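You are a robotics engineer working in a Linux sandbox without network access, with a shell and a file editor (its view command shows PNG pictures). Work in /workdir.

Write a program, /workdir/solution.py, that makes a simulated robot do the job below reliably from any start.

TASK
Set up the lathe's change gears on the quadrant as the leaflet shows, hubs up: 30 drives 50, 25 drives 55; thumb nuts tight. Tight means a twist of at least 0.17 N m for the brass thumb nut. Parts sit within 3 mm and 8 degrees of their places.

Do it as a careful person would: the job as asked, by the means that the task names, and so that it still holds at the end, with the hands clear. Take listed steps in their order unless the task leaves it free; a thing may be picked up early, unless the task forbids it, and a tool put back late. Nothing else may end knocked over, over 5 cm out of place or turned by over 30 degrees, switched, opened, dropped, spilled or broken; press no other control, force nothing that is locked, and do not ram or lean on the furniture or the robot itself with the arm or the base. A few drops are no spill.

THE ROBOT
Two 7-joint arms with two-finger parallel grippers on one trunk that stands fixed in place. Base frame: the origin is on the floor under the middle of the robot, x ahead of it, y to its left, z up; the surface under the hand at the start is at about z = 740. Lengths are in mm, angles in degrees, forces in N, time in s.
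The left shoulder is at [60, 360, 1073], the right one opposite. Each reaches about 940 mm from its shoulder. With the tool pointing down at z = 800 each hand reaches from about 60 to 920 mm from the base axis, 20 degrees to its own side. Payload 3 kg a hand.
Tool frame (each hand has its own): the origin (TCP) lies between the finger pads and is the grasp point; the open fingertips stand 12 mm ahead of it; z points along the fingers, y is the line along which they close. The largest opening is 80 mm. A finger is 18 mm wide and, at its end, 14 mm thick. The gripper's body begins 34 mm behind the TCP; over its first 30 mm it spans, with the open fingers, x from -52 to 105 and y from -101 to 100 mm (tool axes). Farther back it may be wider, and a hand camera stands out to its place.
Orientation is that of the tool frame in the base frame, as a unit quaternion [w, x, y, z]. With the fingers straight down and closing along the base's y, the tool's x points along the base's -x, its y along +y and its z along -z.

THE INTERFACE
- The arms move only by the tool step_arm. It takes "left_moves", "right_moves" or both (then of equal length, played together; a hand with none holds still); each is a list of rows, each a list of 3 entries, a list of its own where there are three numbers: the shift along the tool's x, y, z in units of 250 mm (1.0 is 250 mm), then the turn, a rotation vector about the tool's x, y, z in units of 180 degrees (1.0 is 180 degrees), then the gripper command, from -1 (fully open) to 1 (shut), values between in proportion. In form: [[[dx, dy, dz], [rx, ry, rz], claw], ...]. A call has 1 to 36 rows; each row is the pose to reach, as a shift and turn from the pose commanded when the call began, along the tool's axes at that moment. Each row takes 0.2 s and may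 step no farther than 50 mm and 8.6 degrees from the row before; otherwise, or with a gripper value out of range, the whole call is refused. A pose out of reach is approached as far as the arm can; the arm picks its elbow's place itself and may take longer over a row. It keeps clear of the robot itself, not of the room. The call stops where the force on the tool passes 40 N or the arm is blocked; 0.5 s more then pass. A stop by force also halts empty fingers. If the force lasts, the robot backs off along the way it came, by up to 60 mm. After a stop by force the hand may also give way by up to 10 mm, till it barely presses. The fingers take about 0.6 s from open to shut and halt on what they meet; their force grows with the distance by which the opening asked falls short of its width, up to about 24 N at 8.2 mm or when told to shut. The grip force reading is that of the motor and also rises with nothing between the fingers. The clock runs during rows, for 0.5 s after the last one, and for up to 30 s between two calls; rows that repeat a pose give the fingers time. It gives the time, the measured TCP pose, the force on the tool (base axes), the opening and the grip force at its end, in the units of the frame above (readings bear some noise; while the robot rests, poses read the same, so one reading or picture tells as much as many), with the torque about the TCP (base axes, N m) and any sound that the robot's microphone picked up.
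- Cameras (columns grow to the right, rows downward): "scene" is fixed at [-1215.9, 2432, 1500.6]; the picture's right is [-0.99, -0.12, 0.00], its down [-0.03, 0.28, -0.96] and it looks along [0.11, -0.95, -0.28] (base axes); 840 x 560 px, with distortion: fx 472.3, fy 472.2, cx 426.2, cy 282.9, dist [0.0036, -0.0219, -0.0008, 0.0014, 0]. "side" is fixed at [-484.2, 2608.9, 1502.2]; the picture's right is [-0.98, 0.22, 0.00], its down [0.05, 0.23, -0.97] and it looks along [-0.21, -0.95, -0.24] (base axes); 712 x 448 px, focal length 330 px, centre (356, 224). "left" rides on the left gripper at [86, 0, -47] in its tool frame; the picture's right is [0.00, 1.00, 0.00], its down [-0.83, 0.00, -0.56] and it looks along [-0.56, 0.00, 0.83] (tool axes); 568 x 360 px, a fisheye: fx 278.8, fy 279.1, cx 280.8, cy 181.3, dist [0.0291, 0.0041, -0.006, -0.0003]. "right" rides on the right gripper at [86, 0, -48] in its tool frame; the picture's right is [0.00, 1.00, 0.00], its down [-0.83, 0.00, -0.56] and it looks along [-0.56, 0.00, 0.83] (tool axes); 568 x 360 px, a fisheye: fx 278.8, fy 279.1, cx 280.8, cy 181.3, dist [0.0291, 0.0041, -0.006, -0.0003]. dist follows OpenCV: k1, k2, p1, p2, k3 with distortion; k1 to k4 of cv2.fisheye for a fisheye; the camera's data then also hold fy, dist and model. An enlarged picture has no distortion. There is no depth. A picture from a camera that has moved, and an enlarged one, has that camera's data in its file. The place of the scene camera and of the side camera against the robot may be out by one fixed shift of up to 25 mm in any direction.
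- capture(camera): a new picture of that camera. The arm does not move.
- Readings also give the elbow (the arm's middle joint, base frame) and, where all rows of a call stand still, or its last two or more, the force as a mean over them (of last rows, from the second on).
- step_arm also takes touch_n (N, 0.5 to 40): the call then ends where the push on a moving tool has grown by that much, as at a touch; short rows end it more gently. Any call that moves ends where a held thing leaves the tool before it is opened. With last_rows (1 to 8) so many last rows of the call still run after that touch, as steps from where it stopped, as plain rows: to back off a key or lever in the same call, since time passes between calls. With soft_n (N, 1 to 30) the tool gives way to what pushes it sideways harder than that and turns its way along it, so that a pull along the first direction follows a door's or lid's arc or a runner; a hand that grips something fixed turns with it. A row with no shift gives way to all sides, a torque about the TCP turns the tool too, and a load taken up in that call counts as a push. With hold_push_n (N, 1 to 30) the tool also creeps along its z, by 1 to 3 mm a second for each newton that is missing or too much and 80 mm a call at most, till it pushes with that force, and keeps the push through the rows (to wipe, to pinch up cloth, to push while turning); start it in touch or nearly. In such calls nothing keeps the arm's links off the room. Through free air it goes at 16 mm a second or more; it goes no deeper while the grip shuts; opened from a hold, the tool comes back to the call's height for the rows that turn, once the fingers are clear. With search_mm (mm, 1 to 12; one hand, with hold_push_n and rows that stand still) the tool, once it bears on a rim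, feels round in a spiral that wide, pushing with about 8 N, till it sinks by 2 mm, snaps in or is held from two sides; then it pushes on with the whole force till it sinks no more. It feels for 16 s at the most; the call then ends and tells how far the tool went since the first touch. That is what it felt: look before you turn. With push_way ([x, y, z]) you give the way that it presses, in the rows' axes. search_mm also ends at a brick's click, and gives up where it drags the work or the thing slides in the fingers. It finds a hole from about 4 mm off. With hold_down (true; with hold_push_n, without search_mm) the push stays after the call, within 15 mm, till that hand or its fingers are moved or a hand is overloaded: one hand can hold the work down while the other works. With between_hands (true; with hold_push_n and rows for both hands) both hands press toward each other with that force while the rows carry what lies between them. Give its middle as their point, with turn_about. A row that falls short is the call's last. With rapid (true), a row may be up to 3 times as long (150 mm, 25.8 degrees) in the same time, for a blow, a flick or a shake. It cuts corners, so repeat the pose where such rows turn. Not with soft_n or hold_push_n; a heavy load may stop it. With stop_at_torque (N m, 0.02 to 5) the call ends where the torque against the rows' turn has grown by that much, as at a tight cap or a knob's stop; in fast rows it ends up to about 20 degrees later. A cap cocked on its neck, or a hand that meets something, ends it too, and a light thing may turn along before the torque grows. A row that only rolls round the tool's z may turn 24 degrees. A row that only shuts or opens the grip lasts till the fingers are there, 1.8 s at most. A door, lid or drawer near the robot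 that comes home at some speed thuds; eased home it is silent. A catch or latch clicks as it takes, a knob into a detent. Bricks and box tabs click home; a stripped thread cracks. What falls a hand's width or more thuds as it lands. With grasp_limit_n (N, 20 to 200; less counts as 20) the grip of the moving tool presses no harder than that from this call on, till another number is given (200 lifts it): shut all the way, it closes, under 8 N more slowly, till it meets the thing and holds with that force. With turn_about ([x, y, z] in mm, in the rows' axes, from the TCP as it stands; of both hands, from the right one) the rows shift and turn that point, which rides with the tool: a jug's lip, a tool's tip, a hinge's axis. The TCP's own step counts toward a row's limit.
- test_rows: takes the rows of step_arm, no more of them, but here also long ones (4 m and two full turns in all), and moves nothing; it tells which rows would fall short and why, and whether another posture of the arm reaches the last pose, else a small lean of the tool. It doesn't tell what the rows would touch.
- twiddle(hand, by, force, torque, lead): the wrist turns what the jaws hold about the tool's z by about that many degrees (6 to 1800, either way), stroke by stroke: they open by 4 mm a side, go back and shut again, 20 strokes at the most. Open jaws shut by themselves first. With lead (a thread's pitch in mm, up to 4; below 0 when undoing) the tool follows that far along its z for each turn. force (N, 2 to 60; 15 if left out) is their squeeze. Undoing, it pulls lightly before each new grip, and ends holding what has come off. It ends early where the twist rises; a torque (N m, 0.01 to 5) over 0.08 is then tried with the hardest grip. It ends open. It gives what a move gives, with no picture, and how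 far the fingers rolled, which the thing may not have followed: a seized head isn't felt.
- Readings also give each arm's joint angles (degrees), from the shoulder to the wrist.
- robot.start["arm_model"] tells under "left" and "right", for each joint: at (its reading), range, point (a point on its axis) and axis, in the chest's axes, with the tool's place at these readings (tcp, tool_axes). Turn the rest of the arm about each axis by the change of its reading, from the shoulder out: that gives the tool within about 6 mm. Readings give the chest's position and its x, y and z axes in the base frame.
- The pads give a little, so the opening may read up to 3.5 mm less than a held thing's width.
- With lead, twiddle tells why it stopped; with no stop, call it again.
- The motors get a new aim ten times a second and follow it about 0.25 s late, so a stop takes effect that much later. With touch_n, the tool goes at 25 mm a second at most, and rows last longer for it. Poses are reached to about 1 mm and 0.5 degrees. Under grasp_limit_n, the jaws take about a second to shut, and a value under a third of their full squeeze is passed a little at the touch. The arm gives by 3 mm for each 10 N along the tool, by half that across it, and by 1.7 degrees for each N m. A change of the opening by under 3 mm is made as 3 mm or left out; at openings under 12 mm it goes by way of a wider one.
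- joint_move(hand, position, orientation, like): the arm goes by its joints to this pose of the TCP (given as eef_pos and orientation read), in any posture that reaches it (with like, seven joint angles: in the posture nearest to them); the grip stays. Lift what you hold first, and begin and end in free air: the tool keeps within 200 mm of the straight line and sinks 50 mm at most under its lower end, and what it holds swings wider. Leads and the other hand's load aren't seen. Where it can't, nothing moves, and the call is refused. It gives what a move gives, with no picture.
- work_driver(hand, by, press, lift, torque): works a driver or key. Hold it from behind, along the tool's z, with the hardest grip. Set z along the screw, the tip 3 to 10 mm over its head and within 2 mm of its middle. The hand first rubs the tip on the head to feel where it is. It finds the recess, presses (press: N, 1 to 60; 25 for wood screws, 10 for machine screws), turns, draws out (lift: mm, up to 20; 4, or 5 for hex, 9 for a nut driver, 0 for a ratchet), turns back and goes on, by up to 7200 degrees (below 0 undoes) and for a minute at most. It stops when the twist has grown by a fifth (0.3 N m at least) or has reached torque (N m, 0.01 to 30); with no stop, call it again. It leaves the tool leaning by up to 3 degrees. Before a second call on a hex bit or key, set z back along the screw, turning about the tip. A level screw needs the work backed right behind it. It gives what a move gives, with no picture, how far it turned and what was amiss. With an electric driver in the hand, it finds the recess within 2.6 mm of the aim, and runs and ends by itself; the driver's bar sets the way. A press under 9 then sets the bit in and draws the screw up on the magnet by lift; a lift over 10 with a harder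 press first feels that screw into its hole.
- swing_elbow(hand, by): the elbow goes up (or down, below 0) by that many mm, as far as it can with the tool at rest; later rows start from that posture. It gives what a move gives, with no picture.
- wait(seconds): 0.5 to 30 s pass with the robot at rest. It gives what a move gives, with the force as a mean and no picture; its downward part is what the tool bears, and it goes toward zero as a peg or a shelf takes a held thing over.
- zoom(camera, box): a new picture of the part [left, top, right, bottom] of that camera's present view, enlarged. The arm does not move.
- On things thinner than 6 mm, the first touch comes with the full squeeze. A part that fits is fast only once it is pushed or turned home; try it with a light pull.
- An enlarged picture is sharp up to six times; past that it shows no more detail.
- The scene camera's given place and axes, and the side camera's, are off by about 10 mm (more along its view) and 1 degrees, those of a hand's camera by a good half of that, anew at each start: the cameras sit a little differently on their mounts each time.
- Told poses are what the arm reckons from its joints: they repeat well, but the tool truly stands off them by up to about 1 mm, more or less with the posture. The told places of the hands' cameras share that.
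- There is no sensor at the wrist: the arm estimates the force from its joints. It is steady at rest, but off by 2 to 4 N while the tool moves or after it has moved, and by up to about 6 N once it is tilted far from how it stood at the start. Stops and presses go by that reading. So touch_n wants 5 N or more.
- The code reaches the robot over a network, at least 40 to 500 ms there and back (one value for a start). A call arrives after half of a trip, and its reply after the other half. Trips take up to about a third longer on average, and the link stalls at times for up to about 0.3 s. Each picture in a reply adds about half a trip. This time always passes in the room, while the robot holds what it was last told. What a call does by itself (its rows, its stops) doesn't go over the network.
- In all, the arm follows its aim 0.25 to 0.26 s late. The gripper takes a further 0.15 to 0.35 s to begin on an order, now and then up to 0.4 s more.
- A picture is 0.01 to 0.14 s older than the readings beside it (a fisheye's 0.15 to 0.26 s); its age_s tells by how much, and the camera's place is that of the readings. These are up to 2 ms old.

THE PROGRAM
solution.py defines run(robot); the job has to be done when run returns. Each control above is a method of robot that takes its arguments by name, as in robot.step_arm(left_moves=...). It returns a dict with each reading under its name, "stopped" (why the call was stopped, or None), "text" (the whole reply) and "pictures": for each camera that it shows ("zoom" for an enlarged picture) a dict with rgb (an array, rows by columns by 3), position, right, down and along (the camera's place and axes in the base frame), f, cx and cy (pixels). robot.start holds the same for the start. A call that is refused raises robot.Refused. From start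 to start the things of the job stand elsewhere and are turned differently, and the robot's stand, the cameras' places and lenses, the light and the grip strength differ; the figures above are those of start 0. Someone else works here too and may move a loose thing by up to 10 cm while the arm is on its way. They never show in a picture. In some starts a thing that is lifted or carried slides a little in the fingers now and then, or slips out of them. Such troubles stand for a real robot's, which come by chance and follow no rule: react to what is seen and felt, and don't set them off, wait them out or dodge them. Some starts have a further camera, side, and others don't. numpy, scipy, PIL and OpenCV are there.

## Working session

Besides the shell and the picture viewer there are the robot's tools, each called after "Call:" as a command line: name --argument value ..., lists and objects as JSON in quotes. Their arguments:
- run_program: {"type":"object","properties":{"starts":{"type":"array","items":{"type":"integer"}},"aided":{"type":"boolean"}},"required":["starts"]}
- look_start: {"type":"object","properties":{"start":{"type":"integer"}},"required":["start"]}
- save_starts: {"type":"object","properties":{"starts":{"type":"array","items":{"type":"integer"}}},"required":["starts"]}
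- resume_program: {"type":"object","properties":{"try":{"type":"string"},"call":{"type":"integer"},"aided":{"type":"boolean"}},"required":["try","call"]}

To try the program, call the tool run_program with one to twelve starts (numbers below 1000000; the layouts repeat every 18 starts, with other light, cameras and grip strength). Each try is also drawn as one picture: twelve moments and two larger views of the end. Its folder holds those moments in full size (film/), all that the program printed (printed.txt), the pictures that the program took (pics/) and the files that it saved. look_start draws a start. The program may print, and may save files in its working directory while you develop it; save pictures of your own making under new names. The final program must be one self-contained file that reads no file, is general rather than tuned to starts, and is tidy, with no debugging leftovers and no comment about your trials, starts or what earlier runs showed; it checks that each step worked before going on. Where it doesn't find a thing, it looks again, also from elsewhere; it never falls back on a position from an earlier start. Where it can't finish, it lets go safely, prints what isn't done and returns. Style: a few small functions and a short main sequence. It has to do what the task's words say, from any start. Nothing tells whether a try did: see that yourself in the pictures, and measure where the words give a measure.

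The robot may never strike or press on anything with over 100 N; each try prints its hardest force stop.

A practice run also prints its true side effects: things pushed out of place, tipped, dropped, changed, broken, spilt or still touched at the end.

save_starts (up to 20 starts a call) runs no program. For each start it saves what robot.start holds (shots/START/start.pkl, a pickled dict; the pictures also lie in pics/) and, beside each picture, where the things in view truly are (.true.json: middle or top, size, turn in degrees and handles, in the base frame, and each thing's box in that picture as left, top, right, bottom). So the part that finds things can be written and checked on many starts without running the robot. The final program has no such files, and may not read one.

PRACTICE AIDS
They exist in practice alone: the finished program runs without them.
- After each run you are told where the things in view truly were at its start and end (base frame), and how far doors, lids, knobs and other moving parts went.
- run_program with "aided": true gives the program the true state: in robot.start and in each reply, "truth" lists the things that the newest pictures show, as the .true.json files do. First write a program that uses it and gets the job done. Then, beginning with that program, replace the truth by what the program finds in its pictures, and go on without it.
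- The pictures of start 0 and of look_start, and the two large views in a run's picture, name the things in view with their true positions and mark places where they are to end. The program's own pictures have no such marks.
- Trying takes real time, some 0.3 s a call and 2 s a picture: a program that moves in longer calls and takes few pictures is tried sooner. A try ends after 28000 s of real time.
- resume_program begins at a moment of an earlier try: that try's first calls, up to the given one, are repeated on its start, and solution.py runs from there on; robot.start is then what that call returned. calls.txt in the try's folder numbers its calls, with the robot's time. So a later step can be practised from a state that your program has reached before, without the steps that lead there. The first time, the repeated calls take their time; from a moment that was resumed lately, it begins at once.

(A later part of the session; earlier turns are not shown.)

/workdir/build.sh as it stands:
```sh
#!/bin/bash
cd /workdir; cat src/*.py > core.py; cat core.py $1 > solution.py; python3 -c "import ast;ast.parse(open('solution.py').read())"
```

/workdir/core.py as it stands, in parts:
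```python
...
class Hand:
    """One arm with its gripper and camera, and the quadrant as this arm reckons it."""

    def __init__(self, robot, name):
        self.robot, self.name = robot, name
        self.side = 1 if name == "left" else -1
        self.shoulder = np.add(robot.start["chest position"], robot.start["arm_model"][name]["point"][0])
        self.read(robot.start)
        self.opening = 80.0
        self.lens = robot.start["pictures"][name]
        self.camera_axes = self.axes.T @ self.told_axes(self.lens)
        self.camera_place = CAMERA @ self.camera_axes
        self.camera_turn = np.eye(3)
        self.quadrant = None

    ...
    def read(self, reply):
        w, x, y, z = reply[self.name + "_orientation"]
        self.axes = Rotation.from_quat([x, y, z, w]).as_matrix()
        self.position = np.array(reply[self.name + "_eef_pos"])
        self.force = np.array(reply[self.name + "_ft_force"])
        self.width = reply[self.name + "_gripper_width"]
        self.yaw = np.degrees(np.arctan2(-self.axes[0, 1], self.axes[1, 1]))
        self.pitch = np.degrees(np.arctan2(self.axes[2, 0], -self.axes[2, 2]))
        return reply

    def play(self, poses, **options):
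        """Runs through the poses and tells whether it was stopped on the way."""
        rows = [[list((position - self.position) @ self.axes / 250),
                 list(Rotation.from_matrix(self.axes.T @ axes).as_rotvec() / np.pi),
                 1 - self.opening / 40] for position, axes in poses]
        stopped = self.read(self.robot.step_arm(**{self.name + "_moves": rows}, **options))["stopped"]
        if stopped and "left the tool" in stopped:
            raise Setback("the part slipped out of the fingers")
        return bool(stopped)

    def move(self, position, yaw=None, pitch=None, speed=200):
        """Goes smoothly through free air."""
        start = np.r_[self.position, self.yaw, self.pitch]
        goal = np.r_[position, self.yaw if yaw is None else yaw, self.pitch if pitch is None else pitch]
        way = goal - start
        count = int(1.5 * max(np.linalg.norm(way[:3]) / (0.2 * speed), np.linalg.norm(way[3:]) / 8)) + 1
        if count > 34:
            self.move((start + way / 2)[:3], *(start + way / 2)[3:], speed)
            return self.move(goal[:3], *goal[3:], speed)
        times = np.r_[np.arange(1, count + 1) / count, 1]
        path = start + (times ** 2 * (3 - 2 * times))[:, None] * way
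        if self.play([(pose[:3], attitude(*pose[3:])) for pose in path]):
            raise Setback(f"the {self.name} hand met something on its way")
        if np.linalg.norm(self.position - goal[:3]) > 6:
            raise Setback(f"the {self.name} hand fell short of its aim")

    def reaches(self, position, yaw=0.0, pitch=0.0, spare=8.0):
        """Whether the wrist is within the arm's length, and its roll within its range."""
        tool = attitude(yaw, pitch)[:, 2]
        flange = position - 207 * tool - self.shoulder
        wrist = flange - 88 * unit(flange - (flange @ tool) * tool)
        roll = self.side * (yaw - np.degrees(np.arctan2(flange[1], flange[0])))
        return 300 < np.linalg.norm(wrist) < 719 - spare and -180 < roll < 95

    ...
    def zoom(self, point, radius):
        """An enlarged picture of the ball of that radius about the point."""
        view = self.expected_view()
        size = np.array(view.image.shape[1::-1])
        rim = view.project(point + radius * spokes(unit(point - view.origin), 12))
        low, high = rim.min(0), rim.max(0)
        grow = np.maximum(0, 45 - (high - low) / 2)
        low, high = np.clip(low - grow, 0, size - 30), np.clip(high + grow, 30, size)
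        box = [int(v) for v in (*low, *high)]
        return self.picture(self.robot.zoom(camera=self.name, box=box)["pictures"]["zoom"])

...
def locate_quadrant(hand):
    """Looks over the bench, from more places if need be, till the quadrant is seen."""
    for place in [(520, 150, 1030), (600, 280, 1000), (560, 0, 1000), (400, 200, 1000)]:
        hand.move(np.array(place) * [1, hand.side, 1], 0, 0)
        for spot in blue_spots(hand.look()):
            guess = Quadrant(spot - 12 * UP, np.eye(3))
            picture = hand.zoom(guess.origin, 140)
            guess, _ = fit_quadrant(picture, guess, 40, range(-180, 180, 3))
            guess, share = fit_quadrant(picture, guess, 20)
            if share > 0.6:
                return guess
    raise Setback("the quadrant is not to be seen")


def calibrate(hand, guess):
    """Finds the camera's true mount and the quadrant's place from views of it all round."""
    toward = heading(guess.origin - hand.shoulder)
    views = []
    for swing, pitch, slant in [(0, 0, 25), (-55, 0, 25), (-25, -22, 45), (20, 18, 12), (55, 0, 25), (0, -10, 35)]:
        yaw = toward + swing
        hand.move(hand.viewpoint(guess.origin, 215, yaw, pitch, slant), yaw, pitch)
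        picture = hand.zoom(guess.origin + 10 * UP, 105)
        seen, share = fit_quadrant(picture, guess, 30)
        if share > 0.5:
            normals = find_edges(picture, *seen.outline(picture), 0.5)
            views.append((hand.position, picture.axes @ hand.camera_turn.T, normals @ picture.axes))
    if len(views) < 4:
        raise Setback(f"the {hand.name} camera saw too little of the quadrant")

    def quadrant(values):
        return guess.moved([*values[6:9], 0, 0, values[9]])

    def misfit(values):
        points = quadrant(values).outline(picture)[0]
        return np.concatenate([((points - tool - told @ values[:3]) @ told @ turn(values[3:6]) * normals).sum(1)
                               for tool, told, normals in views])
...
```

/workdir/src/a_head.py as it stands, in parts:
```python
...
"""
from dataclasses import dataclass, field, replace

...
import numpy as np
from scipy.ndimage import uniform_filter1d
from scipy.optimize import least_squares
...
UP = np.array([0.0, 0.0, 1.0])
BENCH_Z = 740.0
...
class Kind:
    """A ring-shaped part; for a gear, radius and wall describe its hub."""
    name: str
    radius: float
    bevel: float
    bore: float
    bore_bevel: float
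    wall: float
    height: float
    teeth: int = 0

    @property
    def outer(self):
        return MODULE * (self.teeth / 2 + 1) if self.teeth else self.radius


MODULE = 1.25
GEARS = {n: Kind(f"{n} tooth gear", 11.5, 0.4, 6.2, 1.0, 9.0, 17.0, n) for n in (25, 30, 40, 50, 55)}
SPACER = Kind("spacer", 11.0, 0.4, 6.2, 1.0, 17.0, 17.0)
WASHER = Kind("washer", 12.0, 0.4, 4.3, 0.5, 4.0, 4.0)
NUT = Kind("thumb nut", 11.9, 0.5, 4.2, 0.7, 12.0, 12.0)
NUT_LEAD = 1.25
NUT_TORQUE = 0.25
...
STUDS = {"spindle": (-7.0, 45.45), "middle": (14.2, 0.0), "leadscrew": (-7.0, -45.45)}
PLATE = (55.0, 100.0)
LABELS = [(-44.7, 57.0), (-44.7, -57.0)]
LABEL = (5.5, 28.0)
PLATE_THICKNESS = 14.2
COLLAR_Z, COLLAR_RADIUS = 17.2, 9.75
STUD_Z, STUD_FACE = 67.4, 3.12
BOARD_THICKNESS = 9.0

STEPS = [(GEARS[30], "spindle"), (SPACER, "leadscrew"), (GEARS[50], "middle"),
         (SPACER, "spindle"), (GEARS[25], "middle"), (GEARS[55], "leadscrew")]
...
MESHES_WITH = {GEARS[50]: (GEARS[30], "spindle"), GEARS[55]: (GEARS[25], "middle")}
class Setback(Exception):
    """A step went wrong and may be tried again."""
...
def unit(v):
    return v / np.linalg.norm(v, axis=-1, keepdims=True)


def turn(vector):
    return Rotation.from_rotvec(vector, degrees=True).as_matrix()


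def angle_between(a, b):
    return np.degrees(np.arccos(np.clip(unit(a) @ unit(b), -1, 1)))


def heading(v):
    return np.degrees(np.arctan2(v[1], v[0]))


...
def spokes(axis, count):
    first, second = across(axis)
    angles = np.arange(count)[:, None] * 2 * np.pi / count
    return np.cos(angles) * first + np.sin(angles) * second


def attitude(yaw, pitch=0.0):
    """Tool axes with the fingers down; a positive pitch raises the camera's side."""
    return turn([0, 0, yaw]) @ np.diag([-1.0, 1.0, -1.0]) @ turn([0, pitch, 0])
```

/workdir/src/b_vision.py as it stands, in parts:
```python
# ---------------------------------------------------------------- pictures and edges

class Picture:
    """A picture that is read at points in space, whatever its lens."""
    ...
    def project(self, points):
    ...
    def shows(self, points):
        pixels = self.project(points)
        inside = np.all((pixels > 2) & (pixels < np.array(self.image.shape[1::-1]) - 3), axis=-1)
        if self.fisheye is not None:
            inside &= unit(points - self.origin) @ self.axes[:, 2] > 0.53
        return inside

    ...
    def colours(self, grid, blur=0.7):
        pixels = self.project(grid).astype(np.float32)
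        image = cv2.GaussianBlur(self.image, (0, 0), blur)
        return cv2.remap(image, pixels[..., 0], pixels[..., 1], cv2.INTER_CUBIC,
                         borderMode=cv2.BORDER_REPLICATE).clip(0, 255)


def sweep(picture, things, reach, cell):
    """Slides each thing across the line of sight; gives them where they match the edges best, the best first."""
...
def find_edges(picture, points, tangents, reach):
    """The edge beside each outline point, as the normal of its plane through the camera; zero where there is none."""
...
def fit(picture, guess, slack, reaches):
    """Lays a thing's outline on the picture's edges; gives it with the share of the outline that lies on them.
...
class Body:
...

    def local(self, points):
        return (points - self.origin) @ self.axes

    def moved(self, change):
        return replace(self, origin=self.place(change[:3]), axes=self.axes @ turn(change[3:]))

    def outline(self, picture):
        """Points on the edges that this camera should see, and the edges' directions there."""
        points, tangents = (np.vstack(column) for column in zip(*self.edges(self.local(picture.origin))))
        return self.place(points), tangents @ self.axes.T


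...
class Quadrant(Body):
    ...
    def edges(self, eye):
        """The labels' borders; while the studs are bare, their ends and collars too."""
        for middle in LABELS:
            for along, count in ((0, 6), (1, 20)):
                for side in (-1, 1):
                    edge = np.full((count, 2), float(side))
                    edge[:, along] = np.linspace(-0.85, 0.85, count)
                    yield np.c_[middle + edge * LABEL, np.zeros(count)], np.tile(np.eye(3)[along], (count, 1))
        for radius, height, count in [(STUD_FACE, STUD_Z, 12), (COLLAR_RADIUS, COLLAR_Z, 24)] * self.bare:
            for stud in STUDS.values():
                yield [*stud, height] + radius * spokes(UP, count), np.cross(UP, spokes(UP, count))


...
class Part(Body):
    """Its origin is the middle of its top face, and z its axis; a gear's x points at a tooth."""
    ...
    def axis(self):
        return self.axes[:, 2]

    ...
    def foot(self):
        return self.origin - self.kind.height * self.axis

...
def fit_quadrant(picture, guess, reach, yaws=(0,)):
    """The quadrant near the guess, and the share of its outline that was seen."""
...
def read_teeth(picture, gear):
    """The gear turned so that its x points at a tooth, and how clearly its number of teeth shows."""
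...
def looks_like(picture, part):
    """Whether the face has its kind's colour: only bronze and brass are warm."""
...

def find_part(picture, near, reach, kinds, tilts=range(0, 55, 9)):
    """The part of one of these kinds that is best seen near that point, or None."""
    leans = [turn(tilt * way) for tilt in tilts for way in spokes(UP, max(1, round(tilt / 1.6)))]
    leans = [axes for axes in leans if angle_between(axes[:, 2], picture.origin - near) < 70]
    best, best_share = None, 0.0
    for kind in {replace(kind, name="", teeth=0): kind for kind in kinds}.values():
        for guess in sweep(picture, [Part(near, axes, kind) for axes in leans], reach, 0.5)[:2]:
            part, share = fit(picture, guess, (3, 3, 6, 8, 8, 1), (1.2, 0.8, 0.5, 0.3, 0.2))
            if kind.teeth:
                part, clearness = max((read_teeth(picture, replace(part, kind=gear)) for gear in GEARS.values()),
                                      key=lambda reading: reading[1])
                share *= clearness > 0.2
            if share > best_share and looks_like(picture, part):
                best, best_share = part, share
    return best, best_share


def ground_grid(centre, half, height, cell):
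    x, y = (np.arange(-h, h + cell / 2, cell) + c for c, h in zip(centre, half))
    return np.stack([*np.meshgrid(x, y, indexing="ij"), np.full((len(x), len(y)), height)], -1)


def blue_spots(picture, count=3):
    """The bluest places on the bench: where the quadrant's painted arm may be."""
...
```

View /workdir/my/a.png

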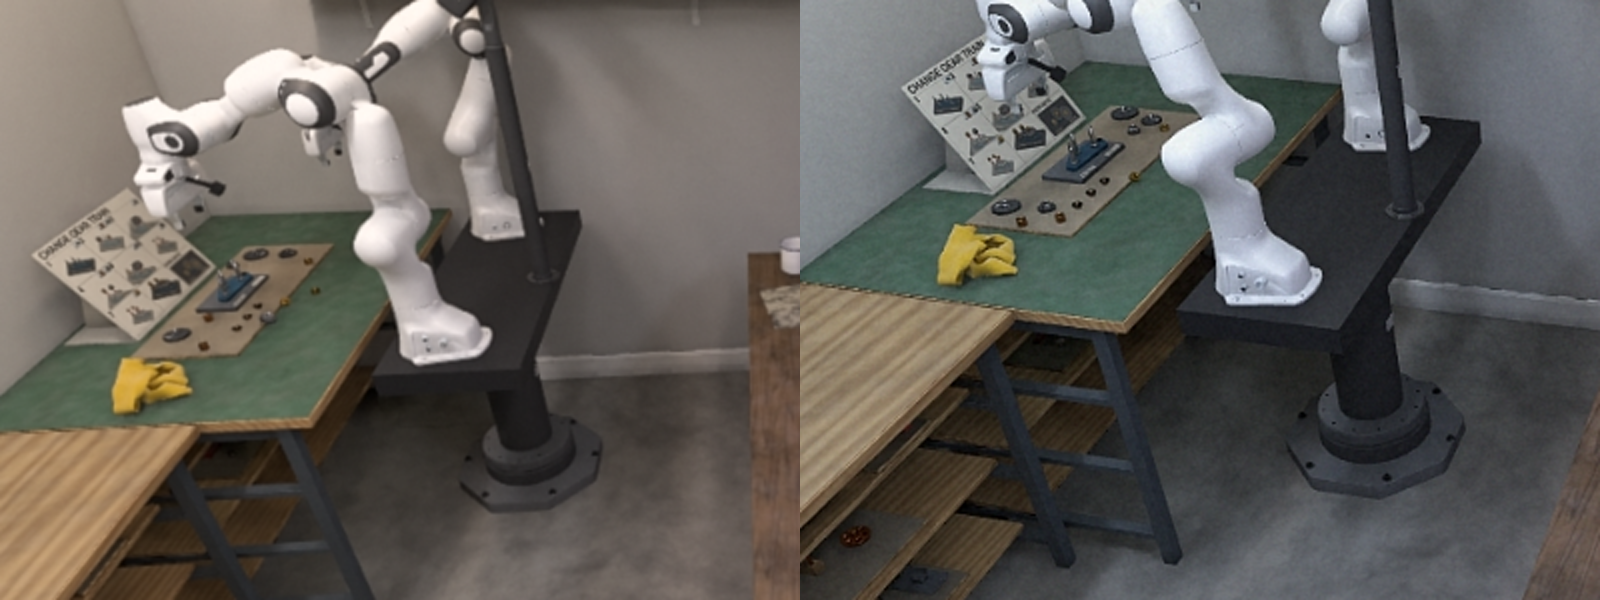

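```bash
cd /workdir
python3 - <<'E'
s=open('src/b_vision.py').read()
a=s.index('def find_part(')
b=s.index('def ground_grid')
new='''def fit_part(picture, guesses, reach):
    """The part that is seen near one of the guesses, or None; and the share of its outline that was seen."""
    fits = [fit(picture, guess, (3, 3, 6, 8, 8, 1), (1.2, 0.8, 0.5, 0.3, 0.2))
            for guess in sweep(picture, guesses, reach, 0.5)[:3]]
    part, share = max(fits, key=lambda pair: pair[1])
    if part.kind.teeth:
        part, clearness = max((read_teeth(picture, replace(part, kind=gear)) for gear in GEARS.values()),
                              key=lambda reading: reading[1])
        share *= clearness > 0.15
    return (part, share) if share > 0.45 and looks_like(picture, part) else (None, 0.0)


def leanings(picture, origin, kind):
    """Guesses at a part that leans in any way which shows the camera its face."""
    leans = [turn(tilt * way) for tilt in range(0, 55, 9) for way in spokes(UP, max(1, round(tilt / 1.6)))]
    return [Part(origin, axes, kind) for axes in leans if angle_between(axes[:, 2], picture.origin - origin) < 70]


def identify(picture, spot):
    """The part whose face is near that spot, or None."""
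    fits = [fit_part(picture, leanings(picture, spot, kind), 10) for kind in (GEARS[40], SPACER, WASHER, NUT)]
    part, share = max(fits, key=lambda pair: pair[1])
    return part if share > 0.55 else None


'''
s=s[:a]+new+s[b:]
s=s.replace('''        """The labels' borders; while the studs are bare, their ends and collars too."""''','''        """The labels' borders and the studs' ends; while the studs are bare, their collars too."""''')
s=s.replace("[(STUD_FACE, STUD_Z, 12), (COLLAR_RADIUS, COLLAR_Z, 24)] * self.bare","[(STUD_FACE, STUD_Z, 12)] + [(COLLAR_RADIUS, COLLAR_Z, 24)] * self.bare")
s=s.replace('''    def local(self, points):
        return (points - self.origin) @ self.axes
''','''    def local(self, points):
        return (points - self.origin) @ self.axes

    def carry(self, thing):
        """A thing given in this body's frame, in the base frame."""
        return replace(thing, origin=self.place(thing.origin), axes=self.axes @ thing.axes)

    def adopt(self, thing):
        """A thing given in the base frame, in this body's frame."""
        return replace(thing, origin=self.local(thing.origin), axes=self.axes.T @ thing.axes)
''')
s=s.rstrip()+'''


def bores(picture, grid, least):
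    """Spots that differ from their surroundings on all sides, as a bore does from its face; the clearest first."""
    middle, *around = (np.sqrt(picture.colours(grid + 9 * way, 1.0) + 10) for way in [0, *spokes(UP, 12)])
    contrast = np.linalg.norm(around - middle, axis=-1).min(0) * picture.shows(grid)
    peaks = (contrast == maximum_filter(contrast, 15)) & (contrast > least)
    return grid[peaks][np.argsort(-contrast[peaks])]


def cloth(picture, grid):
    """Where something yellow lies that is too large for a part: the duster."""
    red, green, blue = picture.colours(grid).transpose(2, 0, 1)
    yellow = (np.minimum(red, green) > 2 * blue) & picture.shows(grid)
    return cv2.morphologyEx(yellow.astype(np.uint8), cv2.MORPH_OPEN, np.ones((22, 22))) > 0


'''
open('src/b_vision.py','w').write(s)
s=open('src/a_head.py').read()
s=s.replace('import uniform_filter1d','import maximum_filter, uniform_filter1d').replace('dataclass, field, replace','dataclass, replace')
s=s.replace('''PLATE_THICKNESS = 14.2
''','').replace('''BOARD_THICKNESS = 9.0
''','''ARM_Z = 11.0
BOARD_X, BOARD_Y, BOARD_Z = (-155.0, 115.0), (-320.0, 320.0), -14.2
PEGS = [(-105.0, y, -1.0) for y in (85.0, 145.0, 205.0)]
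LEAFLET_X, LEAFLET_LEAN = 130.0, 0.7
CLOTH_Z = BENCH_Z + 80
''')
open('src/a_head.py','w').write(s)
E
cat > src/c_hand.py <<'E'
# ---------------------------------------------------------------- the hands

TIP, PAD = 12.4, 9.0
CAMERA = np.array([86.0, 0.0, -47.3])
CRUISE_Z = 866.0


class Hand(Body):
    """One arm with its gripper and camera, and the quadrant as this arm reckons it."""

    def __init__(self, robot, name):
        self.robot, self.name = robot, name
        self.side = 1 if name == "left" else -1
        self.shoulder = np.add(robot.start["chest position"], robot.start["arm_model"][name]["point"][0])
        self.read(robot.start)
        self.lens = robot.start["pictures"][name]
        self.camera_axes = self.axes.T @ self.told_axes(self.lens)
        self.camera_place = CAMERA @ self.camera_axes
        self.camera_turn = np.eye(3)
        self.opening = 80.0
        self.quadrant = None
        self.held = None

    @staticmethod
    def told_axes(raw):
        return np.stack([raw["right"], raw["down"], raw["along"]], 1)

    def read(self, reply):
        w, x, y, z = reply[self.name + "_orientation"]
        self.axes = Rotation.from_quat([x, y, z, w]).as_matrix()
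        self.origin = np.array(reply[self.name + "_eef_pos"])
        self.width = reply[self.name + "_gripper_width"]
        self.yaw = heading(self.axes[:, 1] @ turn([0, 0, 90]))
        self.pitch = np.degrees(np.arctan2(self.axes[2, 0], -self.axes[2, 2]))
        return reply

    def play(self, poses, **options):
        """Runs through the poses and tells whether it was stopped on the way."""
        rows = [[list(self.local(position) / 250), list(Rotation.from_matrix(self.axes.T @ axes).as_rotvec() / np.pi),
                 1 - self.opening / 40] for position, axes in poses]
        stopped = self.read(self.robot.step_arm(**{self.name + "_moves": rows}, **options))["stopped"]
        if self.held and (self.width < 12 or "left the tool" in (stopped or "")):
            kind, self.held = self.held.kind, None
            raise Setback(f"the {kind.name} is not between the fingers")
        return bool(stopped)

    def move(self, position, yaw=None, pitch=None):
        """Goes smoothly through free air."""
        start = np.r_[self.origin, self.yaw, self.pitch]
        goal = np.r_[position, self.yaw if yaw is None else yaw, self.pitch if pitch is None else pitch]
        way = goal - start
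        stride = 25 if self.held else 45
        count = int(1.5 * max(np.linalg.norm(way[:3]) / stride, np.linalg.norm(way[3:]) / 8)) + 2
        times = np.r_[np.arange(1, count + 1) / count, 1]
        path = start + (times ** 2 * (3 - 2 * times))[:, None] * way
        for leg in np.array_split(path, count // 36 + 1):
            if self.play([(pose[:3], attitude(*pose[3:])) for pose in leg]):
                raise Setback(f"the {self.name} hand met something on its way")
        if np.linalg.norm(self.origin - position) > 6:
            raise Setback(f"the {self.name} hand fell short of its aim")

    def feel_to(self, position, axes, speed=20.0, touch=11.0):
        """Goes straight and slowly, and tells whether it got there without being held up."""
        count = min(35, int(np.linalg.norm(position - self.origin) / (0.2 * speed)) + 1)
        path = [*np.linspace(self.origin, position, count + 1)[1:], position]
        self.play([(point, axes) for point in path], touch_n=touch)
        return np.linalg.norm(self.origin - position) < 1.5

    def rise(self):
        """Backs out along the fingers till the hand is above the studs."""
        if self.origin[2] < CRUISE_Z - 3:
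            self.move(self.place([0, 0, (CRUISE_Z - self.origin[2]) / self.axes[2, 2]]))

    def travel(self, position, yaw, pitch):
        self.rise()
        self.move(position, yaw, pitch)

    def park(self):
        place = np.array([430.0, 380.0 * self.side, 1030.0])
        if np.linalg.norm(self.origin - place) > 10:
            self.travel(place, 0, 0)

    def set_jaws(self, opening):
        self.opening = opening
        self.play([(self.origin, self.axes)] * 4)

    def reaches(self, position, yaw, pitch, spare=8.0):
        """Whether the wrist is within the arm's length, and its roll within its range."""
        tool = attitude(yaw, pitch)[:, 2]
        flange = position - 207 * tool - self.shoulder
        wrist = flange - 88 * unit(flange - (flange @ tool) * tool)
        return 290 < np.linalg.norm(wrist) < 719 - spare and -150 < self.side * (yaw - heading(flange)) < 95

    def picture(self, raw, told=None):
        told = self.told_axes(raw) if told is None else told
        return Picture(raw, self.origin + told @ self.camera_place, told @ self.camera_turn)

    def look(self):
        return self.picture(self.robot.capture(camera=self.name)["pictures"][self.name])

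    def zoom(self, point, radius):
        """An enlarged picture of the ball of that radius about the point."""
        view = self.picture(self.lens, self.axes @ self.camera_axes)
        size = np.array(view.image.shape[1::-1])
        rim = view.project(point + radius * spokes(unit(point - view.origin), 12))
        low, high = rim.min(0), rim.max(0)
        grow = np.maximum(0, 45 - (high - low) / 2)
        box = [int(v) for v in (*np.clip(low - grow, 0, size - 30), *np.clip(high + grow, 30, size))]
        return self.picture(self.robot.zoom(camera=self.name, box=box)["pictures"]["zoom"])

    def view(self, point, distance, yaw, pitch, slant):
        """Goes where the camera sees the point at that slant from straight down, or as near as it reaches."""
        ray = turn([0, 0, yaw]) @ turn([0, -slant, 0]) @ -UP
        place = point - distance * ray - attitude(yaw, pitch) @ CAMERA
        place[2] = max(place[2], CRUISE_Z)
        ways = [unit((place - self.shoulder) * [1, 1, 0]) * step for step in sorted(range(-300, 300, 5), key=abs)]
        self.travel(next((place + way for way in ways if self.reaches(place + way, yaw, pitch, 20)), place), yaw, pitch)


def locate_quadrant(hand):
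    """Looks over the bench, from more places if need be, till the quadrant is seen."""
    for place in [(520, 150, 1030), (600, 280, 1000), (560, 0, 1000), (400, 200, 1000)]:
        hand.travel(np.array(place) * [1, hand.side, 1], 0, 0)
        for spot in blue_spots(hand.look()):
            guess = Quadrant(spot - ARM_Z * UP, np.eye(3))
            picture = hand.zoom(guess.origin, 140)
            guess, _ = fit_quadrant(picture, guess, 40, range(-180, 180, 3))
            guess, share = fit_quadrant(picture, guess, 20)
            if share > 0.6:
                return guess
    raise Setback("the quadrant is not to be seen")


def calibrate(hand, guess):
    """Finds the camera's true mount and the quadrant's place from views of it all round."""
    toward = heading(guess.origin - hand.shoulder)
    views = []
    for swing, pitch, slant in [(0, 0, 25), (-55, 0, 25), (-25, -22, 45), (20, 18, 12), (55, 0, 25), (0, -10, 35)]:
        hand.view(guess.origin, 215, toward + swing, pitch, slant)
        picture = hand.zoom(guess.origin + 10 * UP, 105)
        seen, share = fit_quadrant(picture, guess, 30)
        if share > 0.5:
            normals = find_edges(picture, *seen.outline(picture), 0.5)
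            views.append((hand.origin, picture.axes @ hand.camera_turn.T, normals @ picture.axes))
    if len(views) < 4:
        raise Setback(f"the {hand.name} camera saw too little of the quadrant")

    def quadrant(values):
        return guess.moved([*values[6:9], 0, 0, values[9]])

    def misfit(values):
        points = quadrant(values).outline(picture)[0]
        return np.concatenate([((points - tool - told @ values[:3]) @ told @ turn(values[3:6]) * normals).sum(1)
                               for tool, told, normals in views])

    values = least_squares(misfit, np.r_[hand.camera_place, np.zeros(7)]).x
    values = least_squares(misfit, values, loss="cauchy", f_scale=0.2).x
    hand.camera_place, hand.camera_turn = values[:3], turn(values[3:6])
    hand.quadrant = replace(quadrant(values), bare=False)


E
cat > src/d_bench.py <<'E'
# ---------------------------------------------------------------- what lies on the bench

def rim_points(part):
    """Points round a part's upper rims, and round its foot."""
    kind, out = part.kind, spokes(UP, 24)
    return part.place(np.vstack([kind.radius * out, kind.outer * out - kind.wall * UP, kind.outer * out - kind.height * UP]))


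def sheet(xs, ys, z):
    x, y = np.meshgrid(xs, ys)
    return np.c_[x.ravel(), y.ravel(), np.full(x.size, z)]


def fixture_points():
    """Points on the board's rim, the pegs, the quadrant's plate and arm, and the leaflet, in the quadrant's frame."""
    along, over = np.arange(*BOARD_Y, 6), np.arange(*BOARD_X, 6)
    plate = [np.linspace(-half, half, int(half / 3)) for half in PLATE]
    points = [sheet(BOARD_X, along, BOARD_Z), sheet(over, BOARD_Y, BOARD_Z), sheet(*plate, 0.0),
              sheet(np.linspace(-22, 22, 6), np.linspace(-70, 62, 16), ARM_Z)]
    points += [peg + 4 * spokes(UP, 6) for peg in PEGS]
    points += [sheet(LEAFLET_X + LEAFLET_LEAN * rise, along[::2], rise - 24) for rise in range(0, 200, 12)]
    return np.vstack(points)


class Bench:
    """The two hands, the loose parts that they have seen, and the parts on the studs (in the quadrant's frame)."""

    def __init__(self, robot):
        self.hands = [Hand(robot, "left"), Hand(robot, "right")]
        self.loose = []
        self.stacks = {stud: [] for stud in STUDS}
        self.cloth = np.zeros((0, 3))

    @property
    def quadrant(self):
        return self.hands[0].quadrant

    def make_way_for(self, hand):
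        for other in self.hands:
            if other is not hand:
                other.park()

    def seat(self, stud):
        """The height over the quadrant's plate at which the next part on that stud will rest."""
        return COLLAR_Z + sum(part.kind.height for part in self.stacks[stud])

    def obstacles(self, near, without=None):
        """Points on all that the gripper has to keep clear of there, but for one loose part or one stud."""
        points = [fixture_points()]
        for stud in STUDS:
            if stud != without:
                points += [[*STUDS[stud], z] + 6 * spokes(UP, 8) for z in np.linspace(COLLAR_Z, STUD_Z, 8)]
                points += [rim_points(part) for part in self.stacks[stud]]
        points = np.vstack([self.quadrant.place(np.vstack(points)), self.cloth,
                            *(rim_points(part) for part in self.loose if part is not without)])
        return points[np.linalg.norm((points - near)[:, :2], axis=1) < 170]

    def scan(self, hand, centre, swing=0.0, slant=10.0, least=3.0):
        """Looks down on the bench round that place, and notes the parts that lie there."""
        self.make_way_for(hand)
        hand.opening = 80.0
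        hand.view(np.r_[centre[:2], BENCH_Z], 330, swing, 25 - slant, slant)
        picture = hand.look()
        grid = ground_grid(centre, (130, 250), BENCH_Z + 20, 1.5)
        self.cloth = np.vstack([self.cloth, grid[::6, ::6][cloth(picture, grid)[::6, ::6]] * [1, 1, 0] + CLOTH_Z * UP])
        fixed = [hand.quadrant.stud(stud, z) for stud in STUDS for z in np.linspace(COLLAR_Z, STUD_Z, 6)]
        fixed += [hand.quadrant.place([x, y + k * 12, 0]) for x, y in LABELS for k in range(-2, 3)]
        for spot in bores(picture, grid, least)[:30]:
            known = np.array(fixed + [part.origin for part in self.loose])
            aside = np.linalg.norm(np.cross(known - spot, unit(spot - picture.origin)), axis=1)
            if aside.min() > 16 and hand.quadrant.local(spot)[0] < LEAFLET_X + 15:
                self.note(identify(hand.zoom(spot, 50), spot))

    def note(self, part):
        """Takes a part into the list, in place of any that it must be or that it has replaced."""
        if part:
            self.loose = [other for other in self.loose if np.linalg.norm(other.origin - part.origin) > 18
                          and not (part.kind.teeth and other.kind == part.kind)] + [part]

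    def survey(self, wanted=None, **how):
        """Scans the whole bench, or only till a part of the wanted kind is known."""
        for hand in self.hands:
            for x in (0, -220):
                if not self.known(wanted):
                    self.scan(hand, self.quadrant.place([x, 190 * hand.side, 0]), **how)

    def known(self, kind):
        return [part for part in self.loose if part.kind == kind]

    def seek(self, kind):
        """The loose parts of that kind; where none is known, it looks again, and then from other sides."""
        for how in [{}, {"swing": 35, "slant": 25, "least": 1.8}, {"swing": -35, "slant": 25, "least": 1.8}]:
            self.survey(kind, **how)
        if not self.known(kind):
            raise Setback(f"no {kind.name} is to be seen")
        return self.known(kind)

    def free_spot(self):
        """The clearest place on the mat before the board; both hands reach there."""
        spots = sheet(np.arange(-260, -200, 15) + self.quadrant.origin[0], np.arange(-90, 91, 15), BENCH_Z)
        others = self.obstacles(spots.mean(0))
        others = np.vstack([others, *(rim_points(part) for part in self.loose)])
        return spots[np.linalg.norm((spots[:, None] - others)[..., :2], axis=-1).min(1).argmax()]


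# ---------------------------------------------------------------- planning a hold

JAW_ROOM = 13.0
LEAST_CLEARANCE = 1.0


def clearance(points, position, axes, opening):
    """How far the points stay from the gripper while it comes in along its fingers."""
    x, y, z = ((points - position) @ axes).T
    y, jaw = np.abs(y), opening / 2
    blocks = [(-PAD, PAD, jaw, jaw + 14, TIP), (-11, 11, jaw, jaw + 26, -7), (-22, 22, 0, 103, -34),
              (-52, 0, 0, 17, -45), (70, 114, 0, 14, -49), (0, 114, 0, 14, -60)]
    return min(np.max([x0 - x, x - x1, y0 - y, y - y1, z - end], axis=0).min(initial=99) for x0, x1, y0, y1, end in blocks)


def grasp_point(part, axes):
    """Where the TCP goes so that the pads take the part's wall and their tips stay off what is under it."""
    lean = np.radians(angle_between(-axes[:, 2], part.axis))
    depth = part.kind.grip
    if part.kind == WASHER and part.foot[2] > BENCH_Z + 13:
        depth += 1.5
    return part.origin + part.axis * (TIP * np.cos(lean) + PAD * np.sin(lean) - depth)


def plan_pick(bench, hand, part, stud):
    """The best (merit, yaw, pitch) for this hand to take the part with, or None."""
    points = bench.obstacles(part.origin, part)
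    toward = heading(part.origin - hand.shoulder)
    plans = []
    for yaw in range(-120, 121, 4):
        level = attitude(yaw)
        slope = np.degrees(np.arctan2(-part.axis @ level[:, 0], part.axis[2]))
        if abs(part.axis @ level[:, 1]) > 0.07:
            continue
        for lean in sorted(range(-45, 46, 3), key=abs):
            pitch = (slope if abs(slope) > 3 else 0) + lean
            axes = attitude(yaw, pitch)
            position = grasp_point(part, axes)
            if -22 < pitch < 30 and hand.reaches(position, yaw, pitch):
                room = clearance(points, position, axes, 2 * part.kind.radius + JAW_ROOM)
                if room > LEAST_CLEARANCE:
                    direct = lean == 0 and hand.reaches(hand.quadrant.stud(stud), toward, 0)
                    plans.append((min(room, 8) + 8 * direct - 0.2 * abs(lean) - 0.02 * abs(yaw - toward), yaw, pitch))
                    break
    return max(plans, default=None)


def plan_place(bench, hand, foot, without=None):
    """The yaw and pitch with which the hand best stands what it holds upright on that foot, or None."""
    held = hand.held
    points = bench.obstacles(foot, without)
    pitch = np.degrees(np.arctan2(-held.axis[0], -held.axis[2]))
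    toward = heading(foot - hand.shoulder)
    plans = []
    for yaw in range(-100, 101, 4):
        axes = attitude(yaw, pitch)
        position = foot - axes @ held.foot
        if hand.reaches(position, yaw, pitch):
            room = clearance(points, position, axes, 2 * held.kind.radius + JAW_ROOM)
            if room > LEAST_CLEARANCE:
                plans.append((min(room, 4) - 0.02 * abs(yaw) - 0.005 * abs(yaw - toward), yaw, pitch))
    return max(plans)[1:] if plans else None


E
cat > src/e_job.py <<'E'
# ---------------------------------------------------------------- the steps

def pick(bench, kind, stud):
    """Takes a part of that kind, with the hand that suits it best, and gives that hand."""
    options = [(plan_pick(bench, hand, part, stud), hand, part) for part in bench.seek(kind) for hand in bench.hands]
    options = [option for option in options if option[0]]
    if not options:
        bench.loose = [part for part in bench.loose if part.kind != kind]
        raise Setback(f"no hand gets at the {kind.name}")
    (_, yaw, pitch), hand, part = max(options, key=lambda option: option[0])
    bench.make_way_for(hand)
    bench.loose.remove(part)
    hand.opening = 2 * kind.radius + JAW_ROOM
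    axes = attitude(yaw, pitch)
    hand.view(part.origin, 165, yaw, pitch, 33 - pitch)
    picture = hand.zoom(part.origin, kind.outer + 12)
    part, _ = fit_part(picture, leanings(picture, part.origin, kind), 10)
    if not part or part.kind != kind:
        raise Setback(f"the {kind.name} is no longer where it lay")
    position = grasp_point(part, axes)
    hand.move(position - 60 * axes[:, 2], yaw, pitch)
    hand.move(position - 22 * axes[:, 2], yaw, pitch)
    if not hand.feel_to(position, axes):
        raise Setback(f"the fingers met something beside the {kind.name}")
    hand.held = hand.adopt(part)
    hand.set_jaws(0.0)
    hand.rise()
    return hand


def check_hold(hand):
    """Sees how the part now sits between the fingers."""
    kind = hand.held.kind
    held = hand.carry(hand.held)
    picture = hand.zoom(held.origin, kind.outer + 7)
    sight = unit(held.origin - picture.origin)
    guesses = [replace(held, origin=held.origin + depth * sight, axes=turn(lean * hand.axes[:, 1]) @ held.axes)
               for depth in (0, -4, 4) for lean in range(-15, 16, 5)]
    seen, _ = fit_part(picture, guesses, 8)
    if not seen or seen.kind != kind:
        raise Setback(f"the {kind.name} is not to be seen in the hand")
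    hand.held = hand.adopt(seen)


def bring_over(hand, foot, height, yaw, pitch):
    """Holds the part upright, with its foot that high over the given place."""
    hand.move(foot + height * UP - attitude(yaw, pitch) @ hand.held.foot, yaw, pitch)


def let_go(hand):
    kind, hand.held = hand.held.kind, None
    hand.set_jaws(2 * kind.radius + JAW_ROOM)
    hand.rise()


def set_aside(bench, hand):
    """Stands the held part on the mat, where either hand can take it squarely."""
    spot = bench.free_spot()
    yaw, pitch = plan_place(bench, hand, spot) or (0, 0)
    bring_over(hand, spot, CRUISE_Z - BENCH_Z - 15, yaw, 0)
    bring_over(hand, spot, 15, yaw, pitch)
    axes = attitude(yaw, pitch)
    hand.feel_to(spot - UP - axes @ hand.held.foot, axes, speed=10, touch=7)
    bench.note(hand.carry(hand.held))
    let_go(hand)


def mesh_turn(bench, hand, stud, axes):
    """The least turn that brings the held gear's teeth over the gaps of its mate, were the tool to have these axes."""
    if hand.held.kind not in MESHES_WITH:
        return 0.0
    mate_kind, mate_stud = MESHES_WITH[hand.held.kind]
    mate = hand.quadrant.carry(next(part for part in bench.stacks[mate_stud] if part.kind == mate_kind))
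    line = heading(hand.quadrant.stud(stud) - hand.quadrant.stud(mate_stud))
    teeth = hand.held.kind.teeth
    mate_phase = (heading(mate.axes[:, 0]) - line) * mate_kind.teeth / 360
    own_phase = (heading(axes @ hand.held.axes[:, 0]) - line - 180) * teeth / 360
    return ((-mate_phase - own_phase) % 1 - 0.5) * 360 / teeth


def sight_quadrant(hand):
    """The quadrant as the camera sees it from here, which takes out this posture's error."""
    picture = hand.zoom(hand.quadrant.place([-25, 0, 10]), 90)
    seen, share = fit(picture, hand.quadrant, (1, 1, 0.5, 0.01, 0.01, 0.2), (2, 1.2, 0.7, 0.5))
    return seen if share > 0.4 else hand.quadrant


def lower_onto(bench, hand, stud, yaw):
    """Lowers the held part over the stud, and tells whether it came down to its seat."""
    kind = hand.held.kind
    bring_over(hand, hand.quadrant.stud(stud), 20, yaw, 0)
    quadrant = sight_quadrant(hand)
    check_hold(hand)
    pitch = np.degrees(np.arctan2(-hand.held.axis[0], -hand.held.axis[2]))
    yaw += mesh_turn(bench, hand, stud, attitude(yaw, pitch))
    axes = attitude(yaw, pitch)
    grip = -axes @ hand.held.foot
    bring_over(hand, quadrant.stud(stud), 4, yaw, pitch)
    seat = quadrant.stud(stud, STUD_Z - 3 if kind == NUT else bench.seat(stud)) + grip
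    for _ in range(2):
        if hand.feel_to(seat, axes, speed=8 if kind == NUT else 20):
            return True
    return False


def inspect(bench, hand, kind, stud):
    """The part of that kind that is seen on top of the stud's stack, or None."""
    expected = hand.quadrant.stud(stud, bench.seat(stud) + kind.height)
    hand.view(expected, 165, 0, 8, 25)
    picture = hand.zoom(expected, kind.outer + 12)
    guesses = [Part(expected + rise * UP, np.eye(3), kind) for rise in (0, 6, 12)]
    part, _ = fit_part(picture, guesses, 4)
    return hand.quadrant.adopt(part) if part and part.kind == kind else None


def tighten(hand):
    hand.held = None
    for _ in range(4):
        reply = hand.read(hand.robot.twiddle(hand=hand.name, by=1800, lead=NUT_LEAD, torque=NUT_TORQUE))
        print(reply["text"])
    hand.opening = 2 * NUT.radius + JAW_ROOM


def mount(bench, kind, stud):
    """One try at a step; tells whether the part is then on its stud."""
    hand = pick(bench, kind, stud)
    check_hold(hand)
    plan = plan_place(bench, hand, hand.quadrant.stud(stud, bench.seat(stud)), stud)
    if not plan or abs(plan[1]) > 3:
        set_aside(bench, hand)
        return False
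    if not lower_onto(bench, hand, stud, plan[0]) and kind != NUT:
        raise Setback(f"the {kind.name} did not go down the {stud} stud")
    if kind == NUT:
        tighten(hand)
        hand.rise()
    else:
        let_go(hand)
    part = inspect(bench, hand, kind, stud)
    if not part or abs(part.foot[2] - bench.seat(stud)) > 2:
        raise Setback(f"the {kind.name} does not sit on the {stud} stud")
    bench.stacks[stud].append(part)
    return True


def prepare(bench):
    for hand in bench.hands:
        bench.make_way_for(hand)
        calibrate(hand, locate_quadrant(hand))
    bench.survey()


def run(robot):
    bench = Bench(robot)
    prepare(bench)
    for kind, stud in STEPS:
        for _ in range(6):
            try:
                if mount(bench, kind, stud):
                    break
            except Setback as trouble:
                print(trouble)
                for hand in bench.hands:
                    hand.rise()
                    if hand.held:
                        set_aside(bench, hand)
        else:
            return
    bench.make_way_for(None)
E
python3 - <<'E'
s=open('src/a_head.py').read()
s=s.replace('''    height: float
    teeth: int = 0''','''    height: float
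    grip: float
    teeth: int = 0''').replace('9.0, 17.0, n)','9.0, 17.0, 7.6, n)').replace('1.0, 17.0, 17.0)','1.0, 17.0, 17.0, 10.0)').replace('0.5, 4.0, 4.0)','0.5, 4.0, 4.0, 3.4)').replace('12.0, 12.0)','12.0, 12.0, 10.0)')
s=s.replace('''for a gear, radius and wall describe its hub."""''','''the pads reach `grip` down its wall. A gear's radius and wall are those of its hub."""''')
open('src/a_head.py','w').write(s)
E
cat > dev/log.py <<'E'


import pickle, time, copy, functools
np.set_printoptions(suppress=True,precision=2,linewidth=220)
_G=globals(); _S={'n':0,'robot':None,'pics':0,'t':0}
def _p(*a): print(f"[{_S['n']} {_S['t']:.0f}s]",*a,flush=True)
def _pk(p,tag,extra=None):
    q=copy.copy(p); q.image=p.image.astype(np.uint8); _S['pics']+=1
    pickle.dump((q.__dict__,extra),open(f"p{_S['n']:03d}_{tag}.pkl",'wb'))
def _pp(x): return None if x is None else f"{x.kind.name} {x.origin} ax {x.axis} ph {heading(x.axes[:,0]):.1f}"
def _wrap(name,after,owner=None):
    f=getattr(owner,name) if owner else _G[name]
    @functools.wraps(f)
    def g(*a,**k):
        r=f(*a,**k); after(r,*a,**k); return r
    if owner: setattr(owner,name,g)
    else: _G[name]=g
class _R:
    def __init__(s,r): s._r=r; s.start=r.start; s.Refused=r.Refused
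    def __getattr__(s,n):
        f=getattr(s._r,n)
        def g(**k):
            o=f(**k); _S['n']+=1; _S['t']=o.get('time_s',_S['t']); _S['o']=o
            x=[l for l in o['text'].split('\n') if 'heard' in l]
            if o.get('stopped') or x or n=='twiddle':
                h='left' if 'left_moves' in k or k.get('hand')=='left' else 'right'
                _p('   *',n,h,o[h+'_eef_pos'],o[h+'_ft_force'],o[h+'_gripper_width'],(o.get('stopped') or '')[:160],x)
            return o
        return g
_wrap('calibrate',lambda r,h,g:_p('cal',h.name,h.quadrant.origin,round(heading(h.quadrant.axes[:,0]),2)))
_last={}
def _fp(r,p,gs,reach):
    _last['share']=r[1]; _last['pic']=p; _last['g']=gs
    if not _last.get('ident'):
        _pk(p,'fit',([(g.origin,g.axes) for g in gs],gs[0].kind.name,reach,r[0] and (r[0].origin,r[0].axes))); _p('  fit',_pp(r[0]),round(r[1],2))
_wrap('fit_part',_fp)
_id=identify
def identify(p,spot):
    _last['ident']=True; r=_id(p,spot); _last['ident']=False
    if r is None: _pk(p,'noid',spot)
    _p('  id',spot,_pp(r)); return r
_wrap('pick',lambda h,*a:_p('picked',h.name,'yaw',round(h.yaw),'pitch',round(h.pitch),'w',h.width,_pp(h.held)))
_wrap('check_hold',lambda r,h:_p('hold',_pp(h.held),'w',h.width))
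_wrap('plan_place',lambda r,*a:_p('plan_place',r))
_wrap('sight_quadrant',lambda r,h:_p('sight',r.origin-h.quadrant.origin,round(heading(r.axes[:,0])-heading(h.quadrant.axes[:,0]),2)))
_wrap('feel_to',lambda r,h,pos,*a,**k:_p('feel',r,pos,'off',h.origin-pos,'F',_S['o'][h.name+'_ft_force']),Hand)
_wrap('inspect',lambda r,b,h,k,s:_p('INSPECT',s,_pp(r),r and r.foot-[*STUDS[s],b.seat(s)]))
_run=run
def run(robot):
    _run(_R(robot)); _p('END cpu',round(time.process_time()))
E
./build.sh dev/log.py
```

```text
(no output)
```

Call:
run_program --starts '[2]'

```text
start 2: the program crashed; ended at 31 s after 18 calls; force stops 0; side effects: none; picture: runs/014_start2/film.png
truly, at the start (base frame, mm): twenty five tooth gear middle [690.0, -78.0, 757.0], turned -102.0 degrees; thirty tooth gear middle [684.0, 328.0, 757.0], turned -154.0 degrees; fifty tooth gear middle [767.0, 363.0, 757.0], turned -89.0 degrees; fifty five tooth gear middle [790.0, -195.0, 757.0], turned -90.0 degrees; bronze spacer middle [784.0, 261.0, 757.0], turned 13.0 degrees; bronze spacer middle [672.0, 267.0, 757.0], turned 175.0 degrees; black stud washer middle [635.0, 260.0, 759.0], turned -90.0 degrees; black stud washer middle [635.0, 200.0, 759.0], turned -90.0 degrees; black stud washer middle [635.0, 140.0, 759.0], turned -90.0 degrees; brass thumb nut middle [619.0, -153.0, 755.0], turned 178.0 degrees; brass thumb nut middle [506.0, -22.0, 746.0], turned -146.0 degrees; brass thumb nut middle [552.0, 116.0, 746.0], turned 122.0 degrees; forty tooth gear middle [695.0, -195.0, 757.0], turned -90.0 degrees; gear quadrant middle [740.0, 55.0, 790.0], turned -90.0 degrees; gear kit board middle [720.0, 55.0, 751.0], turned -90.0 degrees; yellow duster middle [728.0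, 525.0, 766.0], its own corners [[703.0, 480.0, 741.0], [618.0, 539.0, 744.0], [763.0, 518.0, 810.0], [779.0, 438.0, 747.0]], 19% lying open
truly, at the end (base frame, mm): twenty five tooth gear middle [690.0, -78.0, 757.0], turned -102.0 degrees; thirty tooth gear middle [684.0, 328.0, 757.0], turned -154.0 degrees; fifty tooth gear middle [767.0, 363.0, 757.0], turned -89.0 degrees; fifty five tooth gear middle [790.0, -195.0, 757.0], turned -90.0 degrees; bronze spacer middle [784.0, 261.0, 757.0], turned 13.0 degrees; bronze spacer middle [672.0, 267.0, 757.0], turned 175.0 degrees; black stud washer middle [635.0, 260.0, 759.0], turned -90.0 degrees; black stud washer middle [635.0, 200.0, 759.0], turned -90.0 degrees; black stud washer middle [635.0, 140.0, 759.0], turned -90.0 degrees; brass thumb nut middle [619.0, -153.0, 755.0], turned 178.0 degrees; brass thumb nut middle [506.0, -22.0, 746.0], turned -146.0 degrees; brass thumb nut middle [552.0, 116.0, 746.0], turned 122.0 degrees; forty tooth gear middle [695.0, -195.0, 757.0], turned -90.0 degrees; yellow duster middle [728.0, 525.0, 766.0], its own corners [[703.0, 480.0, 741.0], [618.0, 539.0, 744.0], [763.0, 518.0, 810.0], [779.0, 438.0, 747.0]], 19% lying open
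[16 24s] cal left [740.25  55.34 763.67] 0.42
[18 31s]    * step_arm right [469.5, -279.2, 1030.6] [-1.3, -1.5, 0.1] 80.0 stopped in row 6 (right hand): the arm was blocked; the commanded pose is now the measured one []
Traceback (most recent call last):
  File "solution.py", line 934, in run
    _run(_R(robot)); _p('END cpu',round(time.process_time()))
    ~~~~^^^^^^^^^^^
  File "solution.py", line 870, in run
    prepare(bench)
    ~~~~~~~^^^^^^^
  File "solution.py", line 864, in prepare
    calibrate(hand, locate_quadrant(hand))
                    ~~~~~~~~~~~~~~~^^^^^^
  File "solution.py", line 508, in locate_quadrant
    hand.travel(np.array(place) * [1, hand.side, 1], 0, 0)
    ~~~~~~~~~~~^^^^^^^^^^^^^^^^^^^^^^^^^^^^^^^^^^^^^^^^^^^
  File "solution.py", line 461, in travel
    self.move(position, yaw, pitch)
    ~~~~~~~~~^^^^^^^^^^^^^^^^^^^^^^
  File "solution.py", line 443, in move
    raise Setback(f"the {self.name} hand met something on its way")
<run_path>.Setback: the right hand met something on its way
```

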